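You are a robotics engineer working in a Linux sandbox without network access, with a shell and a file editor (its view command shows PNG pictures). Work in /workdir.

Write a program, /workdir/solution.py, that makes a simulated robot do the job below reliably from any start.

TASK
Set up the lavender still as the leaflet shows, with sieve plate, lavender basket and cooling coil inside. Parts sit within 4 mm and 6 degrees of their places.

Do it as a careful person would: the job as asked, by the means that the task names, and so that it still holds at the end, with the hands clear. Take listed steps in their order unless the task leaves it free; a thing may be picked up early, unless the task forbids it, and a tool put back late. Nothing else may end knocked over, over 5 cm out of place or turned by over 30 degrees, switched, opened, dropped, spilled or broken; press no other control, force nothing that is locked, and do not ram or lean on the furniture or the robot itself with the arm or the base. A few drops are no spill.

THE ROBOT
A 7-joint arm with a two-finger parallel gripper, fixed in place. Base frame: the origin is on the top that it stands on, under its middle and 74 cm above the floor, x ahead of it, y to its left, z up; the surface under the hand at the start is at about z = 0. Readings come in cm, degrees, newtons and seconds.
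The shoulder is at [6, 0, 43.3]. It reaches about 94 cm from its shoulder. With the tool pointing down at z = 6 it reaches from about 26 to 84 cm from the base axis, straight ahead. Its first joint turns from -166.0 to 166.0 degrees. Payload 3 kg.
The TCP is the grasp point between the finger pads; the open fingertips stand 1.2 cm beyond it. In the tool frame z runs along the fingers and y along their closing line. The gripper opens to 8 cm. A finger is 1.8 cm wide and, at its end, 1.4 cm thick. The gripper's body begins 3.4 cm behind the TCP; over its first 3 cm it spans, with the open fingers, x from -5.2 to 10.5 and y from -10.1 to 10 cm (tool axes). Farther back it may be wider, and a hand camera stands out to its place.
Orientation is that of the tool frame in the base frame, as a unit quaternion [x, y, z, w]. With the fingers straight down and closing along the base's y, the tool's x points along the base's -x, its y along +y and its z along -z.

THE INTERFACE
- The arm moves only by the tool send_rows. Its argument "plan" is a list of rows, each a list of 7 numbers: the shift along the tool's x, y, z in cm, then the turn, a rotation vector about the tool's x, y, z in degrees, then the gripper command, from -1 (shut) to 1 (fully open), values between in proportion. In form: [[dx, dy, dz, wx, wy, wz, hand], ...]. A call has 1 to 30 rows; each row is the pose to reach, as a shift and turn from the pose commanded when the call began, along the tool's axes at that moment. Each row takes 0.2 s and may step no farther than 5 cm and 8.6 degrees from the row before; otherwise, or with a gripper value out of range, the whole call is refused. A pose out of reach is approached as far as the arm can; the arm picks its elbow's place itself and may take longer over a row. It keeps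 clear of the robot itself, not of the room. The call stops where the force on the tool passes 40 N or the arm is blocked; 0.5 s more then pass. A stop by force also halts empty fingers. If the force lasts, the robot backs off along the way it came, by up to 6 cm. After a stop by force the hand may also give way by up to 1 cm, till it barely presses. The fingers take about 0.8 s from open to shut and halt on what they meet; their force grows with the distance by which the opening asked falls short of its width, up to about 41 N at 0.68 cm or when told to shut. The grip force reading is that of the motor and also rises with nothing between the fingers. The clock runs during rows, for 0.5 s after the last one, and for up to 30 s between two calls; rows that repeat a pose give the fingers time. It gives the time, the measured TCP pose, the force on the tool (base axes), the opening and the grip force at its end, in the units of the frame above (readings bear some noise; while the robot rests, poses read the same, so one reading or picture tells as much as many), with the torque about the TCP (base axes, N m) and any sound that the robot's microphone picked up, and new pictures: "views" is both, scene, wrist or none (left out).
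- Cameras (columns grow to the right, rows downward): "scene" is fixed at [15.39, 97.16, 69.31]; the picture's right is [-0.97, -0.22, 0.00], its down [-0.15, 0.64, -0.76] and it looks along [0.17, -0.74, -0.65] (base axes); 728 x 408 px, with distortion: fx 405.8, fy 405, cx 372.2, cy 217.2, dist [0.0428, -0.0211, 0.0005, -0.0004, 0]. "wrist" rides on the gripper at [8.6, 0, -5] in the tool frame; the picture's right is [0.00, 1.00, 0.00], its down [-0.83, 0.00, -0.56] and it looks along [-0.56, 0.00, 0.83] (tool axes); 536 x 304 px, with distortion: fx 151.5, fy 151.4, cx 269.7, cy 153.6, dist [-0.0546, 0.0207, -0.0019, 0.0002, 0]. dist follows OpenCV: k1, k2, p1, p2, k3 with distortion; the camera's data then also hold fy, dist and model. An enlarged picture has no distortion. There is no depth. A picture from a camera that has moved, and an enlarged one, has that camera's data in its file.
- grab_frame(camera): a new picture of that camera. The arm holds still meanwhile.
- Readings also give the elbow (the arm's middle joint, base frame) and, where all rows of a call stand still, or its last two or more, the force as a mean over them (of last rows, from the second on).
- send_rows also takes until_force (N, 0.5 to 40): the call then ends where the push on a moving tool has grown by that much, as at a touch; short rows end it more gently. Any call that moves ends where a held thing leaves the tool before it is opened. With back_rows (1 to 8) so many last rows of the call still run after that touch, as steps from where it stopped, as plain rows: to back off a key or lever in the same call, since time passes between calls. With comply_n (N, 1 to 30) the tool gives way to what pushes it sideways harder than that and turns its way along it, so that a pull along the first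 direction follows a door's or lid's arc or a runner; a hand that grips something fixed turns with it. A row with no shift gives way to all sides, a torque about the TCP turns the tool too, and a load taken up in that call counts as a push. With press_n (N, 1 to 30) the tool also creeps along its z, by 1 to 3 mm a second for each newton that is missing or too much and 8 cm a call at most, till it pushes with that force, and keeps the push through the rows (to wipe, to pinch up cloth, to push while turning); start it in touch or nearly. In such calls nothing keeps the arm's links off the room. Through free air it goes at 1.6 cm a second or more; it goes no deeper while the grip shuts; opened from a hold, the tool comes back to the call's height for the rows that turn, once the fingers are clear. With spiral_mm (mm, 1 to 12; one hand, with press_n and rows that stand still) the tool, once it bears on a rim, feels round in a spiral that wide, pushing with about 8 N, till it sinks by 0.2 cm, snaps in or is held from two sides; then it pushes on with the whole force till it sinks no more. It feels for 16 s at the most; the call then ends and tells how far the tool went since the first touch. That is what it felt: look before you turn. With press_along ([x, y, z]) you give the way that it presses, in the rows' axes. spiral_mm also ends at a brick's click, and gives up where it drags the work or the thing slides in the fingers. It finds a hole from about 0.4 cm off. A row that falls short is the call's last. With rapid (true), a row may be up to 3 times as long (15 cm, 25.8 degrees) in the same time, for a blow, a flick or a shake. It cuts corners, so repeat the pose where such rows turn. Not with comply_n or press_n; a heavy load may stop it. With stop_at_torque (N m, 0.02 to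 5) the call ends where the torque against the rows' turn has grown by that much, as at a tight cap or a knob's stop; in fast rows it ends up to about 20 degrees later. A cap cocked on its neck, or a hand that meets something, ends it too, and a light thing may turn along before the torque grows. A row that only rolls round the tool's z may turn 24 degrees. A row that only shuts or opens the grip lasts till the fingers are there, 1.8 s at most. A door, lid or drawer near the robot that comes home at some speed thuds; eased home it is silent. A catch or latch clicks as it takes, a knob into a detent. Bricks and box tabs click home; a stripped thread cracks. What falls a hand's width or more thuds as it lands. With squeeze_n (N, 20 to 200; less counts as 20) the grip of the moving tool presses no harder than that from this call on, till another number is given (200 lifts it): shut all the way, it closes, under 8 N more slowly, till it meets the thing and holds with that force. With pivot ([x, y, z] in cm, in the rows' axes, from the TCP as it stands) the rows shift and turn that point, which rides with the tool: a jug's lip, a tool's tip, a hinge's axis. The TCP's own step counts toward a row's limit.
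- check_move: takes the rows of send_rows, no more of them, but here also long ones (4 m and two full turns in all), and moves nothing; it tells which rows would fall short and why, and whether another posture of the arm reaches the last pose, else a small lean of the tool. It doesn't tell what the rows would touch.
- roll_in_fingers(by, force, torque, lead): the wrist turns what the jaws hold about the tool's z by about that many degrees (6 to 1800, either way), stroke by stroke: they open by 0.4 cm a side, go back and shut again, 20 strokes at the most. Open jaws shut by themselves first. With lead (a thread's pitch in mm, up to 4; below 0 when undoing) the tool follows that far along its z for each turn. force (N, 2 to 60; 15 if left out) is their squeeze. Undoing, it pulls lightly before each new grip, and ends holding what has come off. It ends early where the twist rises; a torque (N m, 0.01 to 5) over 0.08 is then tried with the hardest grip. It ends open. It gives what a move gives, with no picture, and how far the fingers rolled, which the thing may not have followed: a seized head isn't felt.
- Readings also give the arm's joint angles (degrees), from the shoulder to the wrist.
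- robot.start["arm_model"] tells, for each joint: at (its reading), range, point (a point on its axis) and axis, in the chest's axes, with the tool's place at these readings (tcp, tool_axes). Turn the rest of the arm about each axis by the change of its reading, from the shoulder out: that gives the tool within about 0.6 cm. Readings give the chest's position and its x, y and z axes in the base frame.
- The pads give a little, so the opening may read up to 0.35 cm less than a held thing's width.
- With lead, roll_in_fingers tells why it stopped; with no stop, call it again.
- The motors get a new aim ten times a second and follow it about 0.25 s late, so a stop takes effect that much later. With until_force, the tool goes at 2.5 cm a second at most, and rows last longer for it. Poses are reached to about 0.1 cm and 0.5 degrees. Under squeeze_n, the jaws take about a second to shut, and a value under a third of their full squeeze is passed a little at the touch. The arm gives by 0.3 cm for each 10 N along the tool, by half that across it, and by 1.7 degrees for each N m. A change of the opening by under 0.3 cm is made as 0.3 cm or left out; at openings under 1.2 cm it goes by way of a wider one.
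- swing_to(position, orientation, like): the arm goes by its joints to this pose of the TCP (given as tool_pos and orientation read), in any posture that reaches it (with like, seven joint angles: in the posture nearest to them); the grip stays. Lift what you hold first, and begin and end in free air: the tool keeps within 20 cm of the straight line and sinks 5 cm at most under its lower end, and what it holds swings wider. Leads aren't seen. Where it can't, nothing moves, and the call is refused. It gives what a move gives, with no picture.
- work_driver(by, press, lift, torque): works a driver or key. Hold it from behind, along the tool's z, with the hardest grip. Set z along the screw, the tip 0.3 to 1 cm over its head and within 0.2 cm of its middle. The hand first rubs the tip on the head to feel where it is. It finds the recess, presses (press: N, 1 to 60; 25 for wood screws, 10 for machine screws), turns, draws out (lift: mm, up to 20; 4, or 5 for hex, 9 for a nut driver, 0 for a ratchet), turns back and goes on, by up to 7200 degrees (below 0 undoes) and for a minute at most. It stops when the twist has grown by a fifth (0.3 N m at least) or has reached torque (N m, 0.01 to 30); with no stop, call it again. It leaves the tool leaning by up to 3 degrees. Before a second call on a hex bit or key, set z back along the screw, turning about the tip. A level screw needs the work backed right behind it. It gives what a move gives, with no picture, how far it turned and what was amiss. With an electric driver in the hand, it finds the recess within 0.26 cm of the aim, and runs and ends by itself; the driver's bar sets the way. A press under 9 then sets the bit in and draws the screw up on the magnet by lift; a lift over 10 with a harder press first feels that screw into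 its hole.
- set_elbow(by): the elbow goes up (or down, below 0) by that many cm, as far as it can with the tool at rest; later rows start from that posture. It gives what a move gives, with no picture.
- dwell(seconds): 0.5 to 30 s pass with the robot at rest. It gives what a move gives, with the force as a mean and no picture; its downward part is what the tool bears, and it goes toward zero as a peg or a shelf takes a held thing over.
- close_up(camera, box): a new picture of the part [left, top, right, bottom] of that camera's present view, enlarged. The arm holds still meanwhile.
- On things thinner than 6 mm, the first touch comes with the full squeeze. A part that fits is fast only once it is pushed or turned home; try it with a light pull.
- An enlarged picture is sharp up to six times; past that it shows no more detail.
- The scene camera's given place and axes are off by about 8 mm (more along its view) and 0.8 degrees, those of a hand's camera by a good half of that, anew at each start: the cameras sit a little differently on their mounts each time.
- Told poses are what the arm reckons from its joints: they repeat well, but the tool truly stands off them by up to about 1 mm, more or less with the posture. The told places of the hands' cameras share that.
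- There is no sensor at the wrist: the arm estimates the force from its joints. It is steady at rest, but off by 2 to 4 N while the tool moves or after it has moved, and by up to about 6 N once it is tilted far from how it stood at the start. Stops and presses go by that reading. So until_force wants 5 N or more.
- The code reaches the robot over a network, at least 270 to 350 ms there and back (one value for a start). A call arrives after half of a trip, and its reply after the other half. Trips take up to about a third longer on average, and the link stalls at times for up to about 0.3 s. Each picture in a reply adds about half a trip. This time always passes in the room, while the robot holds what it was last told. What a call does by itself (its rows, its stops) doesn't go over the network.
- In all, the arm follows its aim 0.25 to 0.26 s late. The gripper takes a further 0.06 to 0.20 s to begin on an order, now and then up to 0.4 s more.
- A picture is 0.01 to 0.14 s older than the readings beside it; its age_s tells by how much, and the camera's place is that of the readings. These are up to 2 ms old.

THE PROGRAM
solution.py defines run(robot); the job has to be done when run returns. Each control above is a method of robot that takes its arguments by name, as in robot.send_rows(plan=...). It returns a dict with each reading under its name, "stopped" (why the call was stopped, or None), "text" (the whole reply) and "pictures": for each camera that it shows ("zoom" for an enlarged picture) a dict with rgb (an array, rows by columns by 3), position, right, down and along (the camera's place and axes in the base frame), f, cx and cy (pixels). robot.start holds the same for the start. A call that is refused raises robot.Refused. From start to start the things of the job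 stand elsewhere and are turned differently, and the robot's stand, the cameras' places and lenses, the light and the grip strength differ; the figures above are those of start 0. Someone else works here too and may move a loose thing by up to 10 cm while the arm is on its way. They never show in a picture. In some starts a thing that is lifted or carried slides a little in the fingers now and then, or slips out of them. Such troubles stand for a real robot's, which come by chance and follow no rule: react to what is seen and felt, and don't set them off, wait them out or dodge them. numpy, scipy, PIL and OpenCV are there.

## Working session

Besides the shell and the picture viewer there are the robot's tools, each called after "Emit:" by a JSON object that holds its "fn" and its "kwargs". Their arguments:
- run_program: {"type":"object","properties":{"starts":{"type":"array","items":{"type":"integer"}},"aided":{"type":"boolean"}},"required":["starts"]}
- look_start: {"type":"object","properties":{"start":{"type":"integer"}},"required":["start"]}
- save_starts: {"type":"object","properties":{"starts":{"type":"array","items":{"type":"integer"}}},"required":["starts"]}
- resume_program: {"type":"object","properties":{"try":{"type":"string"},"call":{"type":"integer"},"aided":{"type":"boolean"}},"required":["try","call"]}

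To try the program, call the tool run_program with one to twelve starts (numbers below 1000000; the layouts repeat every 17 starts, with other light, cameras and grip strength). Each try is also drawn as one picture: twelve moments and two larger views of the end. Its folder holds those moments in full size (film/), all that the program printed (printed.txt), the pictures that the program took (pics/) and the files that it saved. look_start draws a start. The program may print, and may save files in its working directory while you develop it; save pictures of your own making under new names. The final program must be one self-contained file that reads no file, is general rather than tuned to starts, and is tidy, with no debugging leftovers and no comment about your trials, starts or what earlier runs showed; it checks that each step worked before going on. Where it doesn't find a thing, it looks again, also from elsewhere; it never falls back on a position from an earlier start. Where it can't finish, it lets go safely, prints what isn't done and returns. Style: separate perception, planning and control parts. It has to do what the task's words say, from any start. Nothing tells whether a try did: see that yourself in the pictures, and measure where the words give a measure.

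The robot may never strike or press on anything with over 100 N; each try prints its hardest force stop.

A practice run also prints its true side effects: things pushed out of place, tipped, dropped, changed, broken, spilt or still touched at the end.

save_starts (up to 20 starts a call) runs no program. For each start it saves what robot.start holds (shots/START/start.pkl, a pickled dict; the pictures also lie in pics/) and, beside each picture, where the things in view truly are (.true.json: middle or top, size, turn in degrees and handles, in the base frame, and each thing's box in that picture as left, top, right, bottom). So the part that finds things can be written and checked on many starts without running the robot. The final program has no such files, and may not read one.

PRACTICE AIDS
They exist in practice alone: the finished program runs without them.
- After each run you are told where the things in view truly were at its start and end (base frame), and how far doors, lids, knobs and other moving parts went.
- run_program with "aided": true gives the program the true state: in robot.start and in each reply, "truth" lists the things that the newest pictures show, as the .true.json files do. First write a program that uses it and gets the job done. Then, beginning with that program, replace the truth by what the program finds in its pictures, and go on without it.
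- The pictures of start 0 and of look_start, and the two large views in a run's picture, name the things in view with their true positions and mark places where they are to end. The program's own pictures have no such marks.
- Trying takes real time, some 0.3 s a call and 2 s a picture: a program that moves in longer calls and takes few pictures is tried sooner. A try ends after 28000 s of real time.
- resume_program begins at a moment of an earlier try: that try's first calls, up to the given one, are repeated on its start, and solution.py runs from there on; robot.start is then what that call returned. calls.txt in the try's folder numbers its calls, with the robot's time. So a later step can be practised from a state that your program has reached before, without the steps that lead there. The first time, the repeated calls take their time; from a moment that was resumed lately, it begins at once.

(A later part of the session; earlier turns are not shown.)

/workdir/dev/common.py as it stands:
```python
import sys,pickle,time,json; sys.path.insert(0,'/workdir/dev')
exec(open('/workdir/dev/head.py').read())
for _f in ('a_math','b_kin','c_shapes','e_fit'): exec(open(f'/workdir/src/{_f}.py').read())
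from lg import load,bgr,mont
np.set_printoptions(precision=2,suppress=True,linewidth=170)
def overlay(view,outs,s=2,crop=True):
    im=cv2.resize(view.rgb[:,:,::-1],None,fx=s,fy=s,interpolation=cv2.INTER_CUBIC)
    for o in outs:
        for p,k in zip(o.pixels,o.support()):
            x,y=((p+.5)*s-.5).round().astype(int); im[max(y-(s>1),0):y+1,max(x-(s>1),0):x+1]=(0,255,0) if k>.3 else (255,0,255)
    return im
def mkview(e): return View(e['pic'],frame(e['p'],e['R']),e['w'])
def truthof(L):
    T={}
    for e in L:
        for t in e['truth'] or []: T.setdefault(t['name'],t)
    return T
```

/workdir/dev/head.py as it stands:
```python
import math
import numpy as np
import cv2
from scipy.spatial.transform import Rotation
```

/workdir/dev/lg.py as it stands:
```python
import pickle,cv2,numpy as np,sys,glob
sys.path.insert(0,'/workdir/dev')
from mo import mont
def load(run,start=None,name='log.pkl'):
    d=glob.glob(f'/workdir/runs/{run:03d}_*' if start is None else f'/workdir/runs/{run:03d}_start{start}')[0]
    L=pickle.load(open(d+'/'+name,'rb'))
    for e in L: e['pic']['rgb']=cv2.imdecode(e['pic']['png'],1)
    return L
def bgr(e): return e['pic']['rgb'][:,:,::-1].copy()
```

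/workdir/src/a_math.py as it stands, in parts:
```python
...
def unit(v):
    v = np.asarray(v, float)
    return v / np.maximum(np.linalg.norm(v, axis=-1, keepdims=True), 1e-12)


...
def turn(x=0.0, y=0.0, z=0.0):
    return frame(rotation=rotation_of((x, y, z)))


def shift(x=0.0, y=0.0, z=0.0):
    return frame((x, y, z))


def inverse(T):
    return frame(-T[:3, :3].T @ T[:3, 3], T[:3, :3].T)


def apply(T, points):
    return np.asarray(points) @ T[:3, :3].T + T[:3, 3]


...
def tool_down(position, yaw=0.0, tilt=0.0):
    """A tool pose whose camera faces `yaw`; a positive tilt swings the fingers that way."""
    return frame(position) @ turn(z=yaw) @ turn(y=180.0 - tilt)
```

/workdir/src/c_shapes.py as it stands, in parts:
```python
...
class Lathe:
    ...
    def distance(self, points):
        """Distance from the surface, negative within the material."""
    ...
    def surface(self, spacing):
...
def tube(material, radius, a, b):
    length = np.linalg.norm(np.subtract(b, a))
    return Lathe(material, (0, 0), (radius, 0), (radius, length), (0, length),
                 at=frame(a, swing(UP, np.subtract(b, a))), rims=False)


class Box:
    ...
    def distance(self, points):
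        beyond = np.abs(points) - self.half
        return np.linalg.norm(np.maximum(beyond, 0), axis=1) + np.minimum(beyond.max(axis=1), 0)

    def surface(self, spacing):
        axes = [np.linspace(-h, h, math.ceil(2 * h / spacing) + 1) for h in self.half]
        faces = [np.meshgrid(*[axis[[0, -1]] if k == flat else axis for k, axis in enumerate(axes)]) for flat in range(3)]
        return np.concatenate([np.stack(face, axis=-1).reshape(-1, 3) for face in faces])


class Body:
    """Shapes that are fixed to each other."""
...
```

```bash
cd /workdir && python3 - <<'E'
import pickle,glob
o=pickle.load(open(glob.glob('runs/010*/keep.pkl')[0],'rb'))
for p,y,t,r in o[:40:6]: print('(%.1f,%.1f) %.0f %.0f'%(*p,y,t),r[:420].replace('\n',' | '))
E
```

```text
(22.6,-5.2) 28 -41 every row is in reach
(21.1,19.6) 6 -14 would fall short: row 10, 11 (row 10: the arm would meet the robot's body; short by 0.4 cm and 0.0 degrees; no clear posture reaches the last pose from here; it does with the tool turned by [-2.0, 15.0, 0.0] degrees about the base axes)
(20.7,22.2) 11 -45 every row is in reach
(16.9,13.3) 20 -1 would fall short: row 1, 2, 3, 4, 5, 6, 7, 8, 9, 10, 11 (row 1: the arm would meet the robot's body; short by 21.9 cm and 12.0 degrees; no clear posture reaches the last pose from here; it does with the tool turned by [-10.0, 28.0, 0.0] degrees about the base axes)
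(20.4,20.4) 82 -0 would fall short: row 1, 2, 3, 4, 5, 6, 7, 8, 9, 10, 11 (row 1: the arm would meet the robot's body; short by 17.9 cm and 4.0 degrees; no clear posture reaches the last pose from here; it does with the tool turned by [-30.0, 4.0, 0.0] degrees about the base axes)
(24.7,-6.1) 109 8 would fall short: row 1, 2, 3 (row 1: joint 4 at its end (1 is at the shoulder); short by 8.8 cm and 6.0 degrees; another posture of the arm reaches the last pose)
(24.8,2.9) 127 6 would fall short: row 1, 2, 3, 4, 5 (row 1: joint 4 at its end (1 is at the shoulder); short by 9.5 cm and 12.0 degrees; another posture of the arm reaches the last pose)
```

```bash
cd /workdir
cat > src/d_things.py <<'E'
# ======================================================================
# What is known beforehand: the robot's own shape and the shapes of the things
# ======================================================================

FINGERTIP, PAD_HALF_WIDTH, FULL_OPENING = 1.2, 0.9, 8.0
LENS = np.array([8.6, 0.0, -5.0])
GAZE = unit([-0.564, 0.0, 0.826])

PALM = (
    Box(HAND, (-1.85, 1.85), (-10.2, 10.2), (-3.4, -5.0)),
    Box(HAND, (-2.25, 2.25), (-10.4, 10.4), (-5.0, -7.0)),
    Box(HAND, (-2.8, 2.8), (-10.4, 10.4), (-7.0, -10.0)),
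    Box(HAND, (-3.5, 3.5), (-10.0, 10.0), (-10.0, -15.0)),
    Box(HAND, (-5.3, -2.0), (-2.1, 2.1), (-4.3, -8.5)),
    Box(HAND, (-1.4, 1.4), (-1.4, 1.4), (-1.4, 1.4), at=shift(9.0, 0, -6.6) @ turn(y=-34)),
    Box(HAND, (0, 6.5), (-0.7, 0.7), (-0.7, 0.7), at=shift(2.5, 0, -9.6) @ turn(y=-23)),
    tube(HAND, 4.8, (0, 0, -10.5), (0, 0, -18)),
)


@functools.lru_cache(maxsize=64)
def hand_with(opening):
    """The hand in the tool's frame, with the fingers this far apart."""
    fingers = []
    for side in (0, 180):
        at = turn(z=side) @ shift(y=opening / 2)
        fingers += [Box(HAND, (-0.9, 0.9), (0, 1.45), (-0.7, FINGERTIP), at=at),
                    Box(HAND, (-1.0, 1.0), (-0.55, 0), (-2.2, 0), at=at @ shift(0, 1.45, -0.6) @ turn(x=33)),
                    Box(HAND, (-1.05, 1.05), (1.1, 2.65), (-3.4, -2.2), at=at)]
    return Body(*fingers, *PALM)


ROBOT_BASE = Body(
    Box(IRON, (-20, 15), (-12.8, 22), (7, 10)),
    tube(IRON, 12.0, (0, 0, 0), (0, 0, 7)),
    tube(IRON, 3.5, (-16, 17.5, 10), (-16, 17.5, 110)),
)
E
sed -i 's/^import math/import functools\nimport math/' dev/head.py
cat > dev/t.py <<'E'
exec(open('/workdir/dev/common.py').read()); exec(open('/workdir/src/d_things.py').read())
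import glob,re
o=pickle.load(open(glob.glob('runs/010*/keep.pkl')[0],'rb'))
Z=(14,12,10,9,8,7,6,5,4,3,2); pts=ROBOT_BASE.shapes[0].surface(.7)+ROBOT_BASE.shapes[0].at[:3,3]; H=hand_with(3.2); ok=[]
def each(T):
    p=apply(inverse(T),pts); return np.array([s.distance(apply(inverse(s.at),p)).min() for s in H.shapes])
for p,y,t,r in o:
    m=re.search(r"short: row ([\d, ]+) \(row (\d+): (.*?); short by ([\d.]+) cm and ([\d.]+)",r)
    bad=[int(a) for a in m[1].split(',')] if m else []
    for k,z in enumerate(Z):
        if k+1 not in bad: ok.append((each(tool_down([*p,z],y,t)),p,y,t,z))
    if m and int(m[2])>1 and 'body' in m[3]:
        z=Z[int(m[2])-1]+float(m[4]); d=each(tool_down([*p,z],y,t)); print('(%.1f,%.1f,%.1f) yaw %.0f tilt %.0f'%(*p,z,y,t),'fing %.1f'%d[:6].min(),d[6:].round(1),m[5])
D=np.array([a[0] for a in ok]); print(len(D)); print(np.sort(D,0)[:4].round(1))
E
python3 dev/t.py
```

```text
(21.1,19.6,3.4) yaw 6 tilt -14 fing 5.5 [4.9 4.9 4.9 6.3 8.9 0.3 1.7 6.3] 0.0
(22.1,-2.5,8.0) yaw -25 tilt -28 fing 4.7 [ 3.4  4.7  6.6  9.6  9.8  6.6  8.1 11.6] 0.0
(22.7,20.5,7.0) yaw 79 tilt -0 fing 3.4 [0.4 2.  4.  7.  6.2 4.9 6.5 8. ] 0.0
(21.5,-6.9,7.6) yaw -63 tilt -24 fing 2.7 [0.3 1.9 3.9 6.9 6.3 6.1 7.7 8.3] 0.0
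(23.3,17.8,6.0) yaw -63 tilt -25 fing 4.5 [-0.5  0.4  1.9  4.4  8.   5.9  7.7  8.1] 0.0
(5.6,24.9,12.0) yaw 48 tilt -35 fing 1.0 [ 3.7  4.8  6.5  9.3  6.3 11.2 11.6 11. ] 0.0
(8.4,26.2,2.7) yaw 70 tilt -18 fing 2.9 [1.1 1.1 1.2 3.6 6.6 0.1 1.4 4.8] 0.0
(10.0,26.4,3.6) yaw 108 tilt -12 fing 2.8 [0.4 0.3 1.  4.1 6.5 0.1 1.6 5.1] 0.0
(7.7,24.7,13.0) yaw 103 tilt -1 fing 2.1 [ 6.4  8.  10.  13.   8.4  7.8  9.6 13.5] 0.0
(1.3,27.1,7.0) yaw 50 tilt -13 fing 1.9 [0.1 1.6 3.5 6.6 6.  3.6 5.1 8.1] 0.0
(11.7,24.3,4.6) yaw 83 tilt -6 fing 1.1 [0.4 0.2 1.8 4.8 4.5 0.2 1.8 5.3] 0.0
(15.6,24.3,11.4) yaw 111 tilt -21 fing 0.6 [ 4.2  5.7  7.7 10.8  6.7  9.2 10.4 11.9] 0.0
(-2.9,24.6,11.4) yaw 68 tilt -17 fing 0.6 [ 4.3  5.9  7.9 10.9  6.8  8.6  9.9 12. ] 0.0
(9.5,24.6,3.9) yaw 94 tilt -10 fing 1.8 [0.8 0.7 1.4 4.4 5.2 0.2 1.7 4.9] 0.0
(10.4,24.9,12.0) yaw 42 tilt -30 fing 0.9 [ 4.4  6.   8.  11.   6.1 10.7 11.4 11.5] 0.0
(-2.5,26.1,10.7) yaw 52 tilt -33 fing 1.1 [ 2.6  3.9  5.6  8.5  6.8  9.7 10.5 11. ] 0.0
(1.5,28.5,6.9) yaw 41 tilt -11 fing 2.9 [0.  1.5 3.5 6.5 6.8 3.3 5.  8.2] 0.0
(6.9,26.5,4.4) yaw 104 tilt -8 fing 2.8 [0.7 0.6 1.7 4.7 6.5 0.3 1.9 5.5] 0.0
(2.9,27.1,8.7) yaw 207 tilt 21 fing 1.7 [1.2 2.6 4.3 6.8 4.6 8.1 8.9 8.7] 0.0
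(3.6,29.0,7.7) yaw 185 tilt 21 fing 2.7 [0.2 1.5 3.2 5.7 5.4 6.4 7.2 7.4] 0.0
(11.7,24.9,11.9) yaw 200 tilt 23 fing 0.5 [ 4.4  6.   7.9 10.9  6.7  8.8  9.5 11.4] 0.0
(6.1,25.0,11.7) yaw 179 tilt 0 fing 0.5 [ 5.1  6.7  8.7 11.7  6.1  6.5  8.4 12.2] 0.0
(7.0,30.3,6.8) yaw 204 tilt 9 fing 4.2 [-0.1  1.4  3.3  6.3  4.9 10.4 10.6  8.5] 0.0
(2.4,24.7,12.0) yaw 136 tilt -34 fing 0.7 [ 3.8  4.9  6.2  8.4  6.  11.1 11.5 10.7] 0.0
(2.4,25.2,14.0) yaw 178 tilt 0 fing 2.8 [ 7.4  9.  11.  14.   8.4  8.8 10.7 14.5] 0.0
(13.3,23.8,11.7) yaw 196 tilt 12 fing 0.4 [ 4.8  6.4  8.4 11.4  6.3  9.6 10.  11.9] 0.0
(12.1,25.8,11.2) yaw 132 tilt -34 fing 1.0 [ 3.   4.1  5.7  8.3  6.6 10.3 11.  10.9] 0.0
(11.7,28.0,7.0) yaw 149 tilt -0 fing 1.8 [0.4 2.  4.  7.  5.4 3.9 4.9 7.6] 0.0
(2.9,30.9,6.1) yaw 152 tilt -0 fing 4.6 [-0.5  1.1  3.1  6.1  8.   3.3  5.1  7.7] 0.0
(9.2,29.1,4.2) yaw 130 tilt -7 fing 3.8 [-0.3 -0.4  1.3  4.3  7.7  0.   1.9  6.1] 0.0
(15.6,26.9,8.5) yaw 144 tilt -17 fing 1.5 [1.2 2.6 4.4 7.1 5.4 7.6 8.2 8.9] 0.0
(11.3,24.3,11.9) yaw 219 tilt 18 fing 0.5 [ 4.8  6.4  8.4 11.4  6.6  9.5 10.2 11.9] 0.0
(9.9,25.9,11.7) yaw 212 tilt 6 fing 1.0 [ 4.9  6.5  8.5 11.5  6.3 10.1 10.9 12.1] 0.0
(-2.7,25.2,12.0) yaw 217 tilt 34 fing 1.0 [ 3.8  4.8  6.2  8.3  7.   8.3  9.3 10.4] 0.0
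(2.9,28.1,8.5) yaw 204 tilt 36 fing 2.5 [0.1 1.2 2.5 4.5 5.5 8.6 9.1 7.8] 0.0
(13.1,24.4,12.0) yaw -5 tilt -0 fing 0.8 [ 5.4  7.   9.  12.   6.3  6.9  8.8 12.5] 0.0
(7.9,26.1,11.9) yaw 19 tilt -1 fing 1.2 [ 5.3  6.9  8.9 11.9  6.8  6.7  8.4 12.4] 0.0
(10.6,25.0,12.0) yaw 21 tilt -35 fing 0.6 [ 3.8  5.1  7.  10.   4.8 11.1 11.2 10.5] 0.0
(14.1,24.3,11.6) yaw 11 tilt -23 fing 0.2 [ 4.7  6.3  8.3 11.3  5.7  9.5 10.7 11.8] 0.0
(4.4,28.2,5.4) yaw 47 tilt -24 fing 3.2 [-0.4  0.3  2.1  5.1  7.3  3.4  5.   7.6] 0.0
(13.4,30.6,6.6) yaw -29 tilt 0 fing 4.3 [-0.   1.6  3.6  6.6  4.7 11.1 10.6  8. ] 0.0
(10.6,25.1,11.9) yaw 17 tilt -10 fing 0.7 [ 4.9  6.4  8.3 11.3  6.   8.1  9.7 11.8] 0.0
(2.5,26.3,12.0) yaw 21 tilt -36 fing 1.5 [ 3.7  4.7  6.   8.   5.4 11.3 11.6  9.6] 0.0
(8.2,29.6,8.6) yaw 11 tilt -39 fing 3.7 [ 0.1  1.1  2.7  5.6  6.4  9.7 10.3  7.6] 0.0
(9.0,28.2,7.4) yaw -14 tilt -0 fing 1.9 [0.8 2.4 4.4 7.4 3.4 7.4 8.4 8. ] 0.0
(-0.0,24.2,12.0) yaw 47 tilt -30 fing 0.6 [ 4.   5.2  6.7  9.   6.  10.7 11.3 11. ] 0.0
(-1.6,30.4,7.0) yaw -2 tilt -0 fing 4.1 [0.4 2.  4.  7.  6.2 7.6 8.7 8.3] 0.0
(7.4,24.8,12.0) yaw 7 tilt -28 fing 0.5 [ 4.2  5.4  6.9  9.3  3.7 10.5 11.2  9.6] 0.0
(-2.2,31.1,14.0) yaw -32 tilt 0 fing 6.6 [ 7.4  9.  11.  14.   9.4 15.4 16.1 15.1] 0.0
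(10.2,30.0,7.0) yaw -30 tilt 0 fing 3.8 [ 0.4  2.   4.   7.   3.8 10.8 10.4  8.2] 0.0
(1.9,28.4,7.0) yaw -1 tilt -0 fing 2.1 [0.4 2.  4.  7.  4.4 5.4 6.7 7.7] 0.0
(14.2,-20.0,3.2) yaw -78 tilt -15 fing 6.6 [6.  6.  6.  7.2 9.9 0.1 1.8 6.9] 0.0
(9.0,-21.9,5.2) yaw -107 tilt -2 fing 7.0 [ 4.5  4.2  4.4  6.3 10.6  0.2  2.4  7.5] 0.0
(11.9,-22.2,4.9) yaw -102 tilt -4 fing 7.6 [ 5.7  5.4  5.4  6.9 11.2  0.4  2.5  7.8] 0.0
(10.7,-18.0,2.9) yaw -51 tilt -18 fing 2.6 [0.6 0.7 0.9 3.6 6.4 0.2 1.6 4.9] 0.0
(10.8,-15.4,12.0) yaw -31 tilt -32 fing 0.6 [ 4.1  5.6  7.5 10.5  5.4 10.9 11.3 11.1] 0.0
(10.7,-14.6,12.0) yaw -32 tilt -34 fing 0.5 [ 3.9  5.3  7.2 10.2  4.8 11.1 11.1 10.7] 0.0
(15.1,-18.6,3.4) yaw -48 tilt -15 fing 4.0 [3.4 3.4 3.5 5.2 7.5 0.3 1.8 5.6] 0.0
(7.9,-20.2,8.2) yaw -10 tilt -32 fing 3.3 [ 0.1  1.3  2.7  5.5  6.   8.7 10.   7.5] 0.0
(13.7,-21.0,7.0) yaw -1 tilt -0 fing 3.9 [0.4 2.  4.  7.  6.3 6.9 8.1 8.2] 0.0
(4.0,-20.6,7.5) yaw -26 tilt -44 fing 4.3 [-0.2  0.5  1.6  4.2  7.8  8.9 10.2  8.3] 0.0
(3.4,-17.5,11.0) yaw 46 tilt 43 fing 1.7 [ 2.2  3.3  4.8  7.4  7.  10.5 11.2 10.7] 0.0
(8.9,-21.7,6.5) yaw -21 tilt -27 fing 5.0 [-0.2  0.7  2.7  5.7  8.3  7.3  9.   8.5] 0.0
(11.2,-21.5,7.2) yaw -11 tilt -42 fing 4.7 [-0.   1.6  3.6  6.6  7.6  9.5 10.4  8.4] 0.0
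(14.2,-19.7,7.0) yaw 38 tilt 16 fing 3.4 [ 0.1  1.5  3.4  6.4  4.  11.2 10.5  8.6] 0.0
(16.3,-14.6,12.0) yaw 53 tilt 37 fing 0.6 [ 3.6  4.7  6.   8.4  6.8  8.9  9.8 10.8] 0.0
(4.6,-17.0,11.4) yaw -131 tilt -41 fing 1.6 [ 2.8  3.9  5.5  8.1  7.  11.  11.6 11.1] 0.0
(12.8,-22.0,6.2) yaw -148 tilt -0 fing 5.1 [-0.2  1.2  3.2  6.2  8.5  5.7  6.6  8. ] 0.0
(10.4,-18.1,6.7) yaw -126 tilt -24 fing 2.7 [0.1 1.5 3.5 6.4 7.  4.8 6.  8.6] 0.0
(-0.0,-22.9,6.2) yaw -169 tilt 0 fing 5.8 [-0.2  1.2  3.2  6.2  8.5  7.   8.3  8.6] 0.0
1487
[[ 0.2  0.9  1.5  0.3  1.   1.1 -0.6 -0.6 -0.8  1.  -0.2 -0.3  0.4  3.1]
 [ 0.2  0.9  1.5  0.3  1.   1.1 -0.5 -0.6 -0.7  1.7 -0.2 -0.2  0.9  3.8]
 [ 0.2  0.9  1.5  0.4  1.   1.1 -0.5 -0.6 -0.6  2.  -0.2 -0.2  1.2  3.9]
 [ 0.4  0.9  1.5  0.5  1.   1.1 -0.4 -0.5 -0.4  2.   0.4 -0.1  1.2  4. ]]
```

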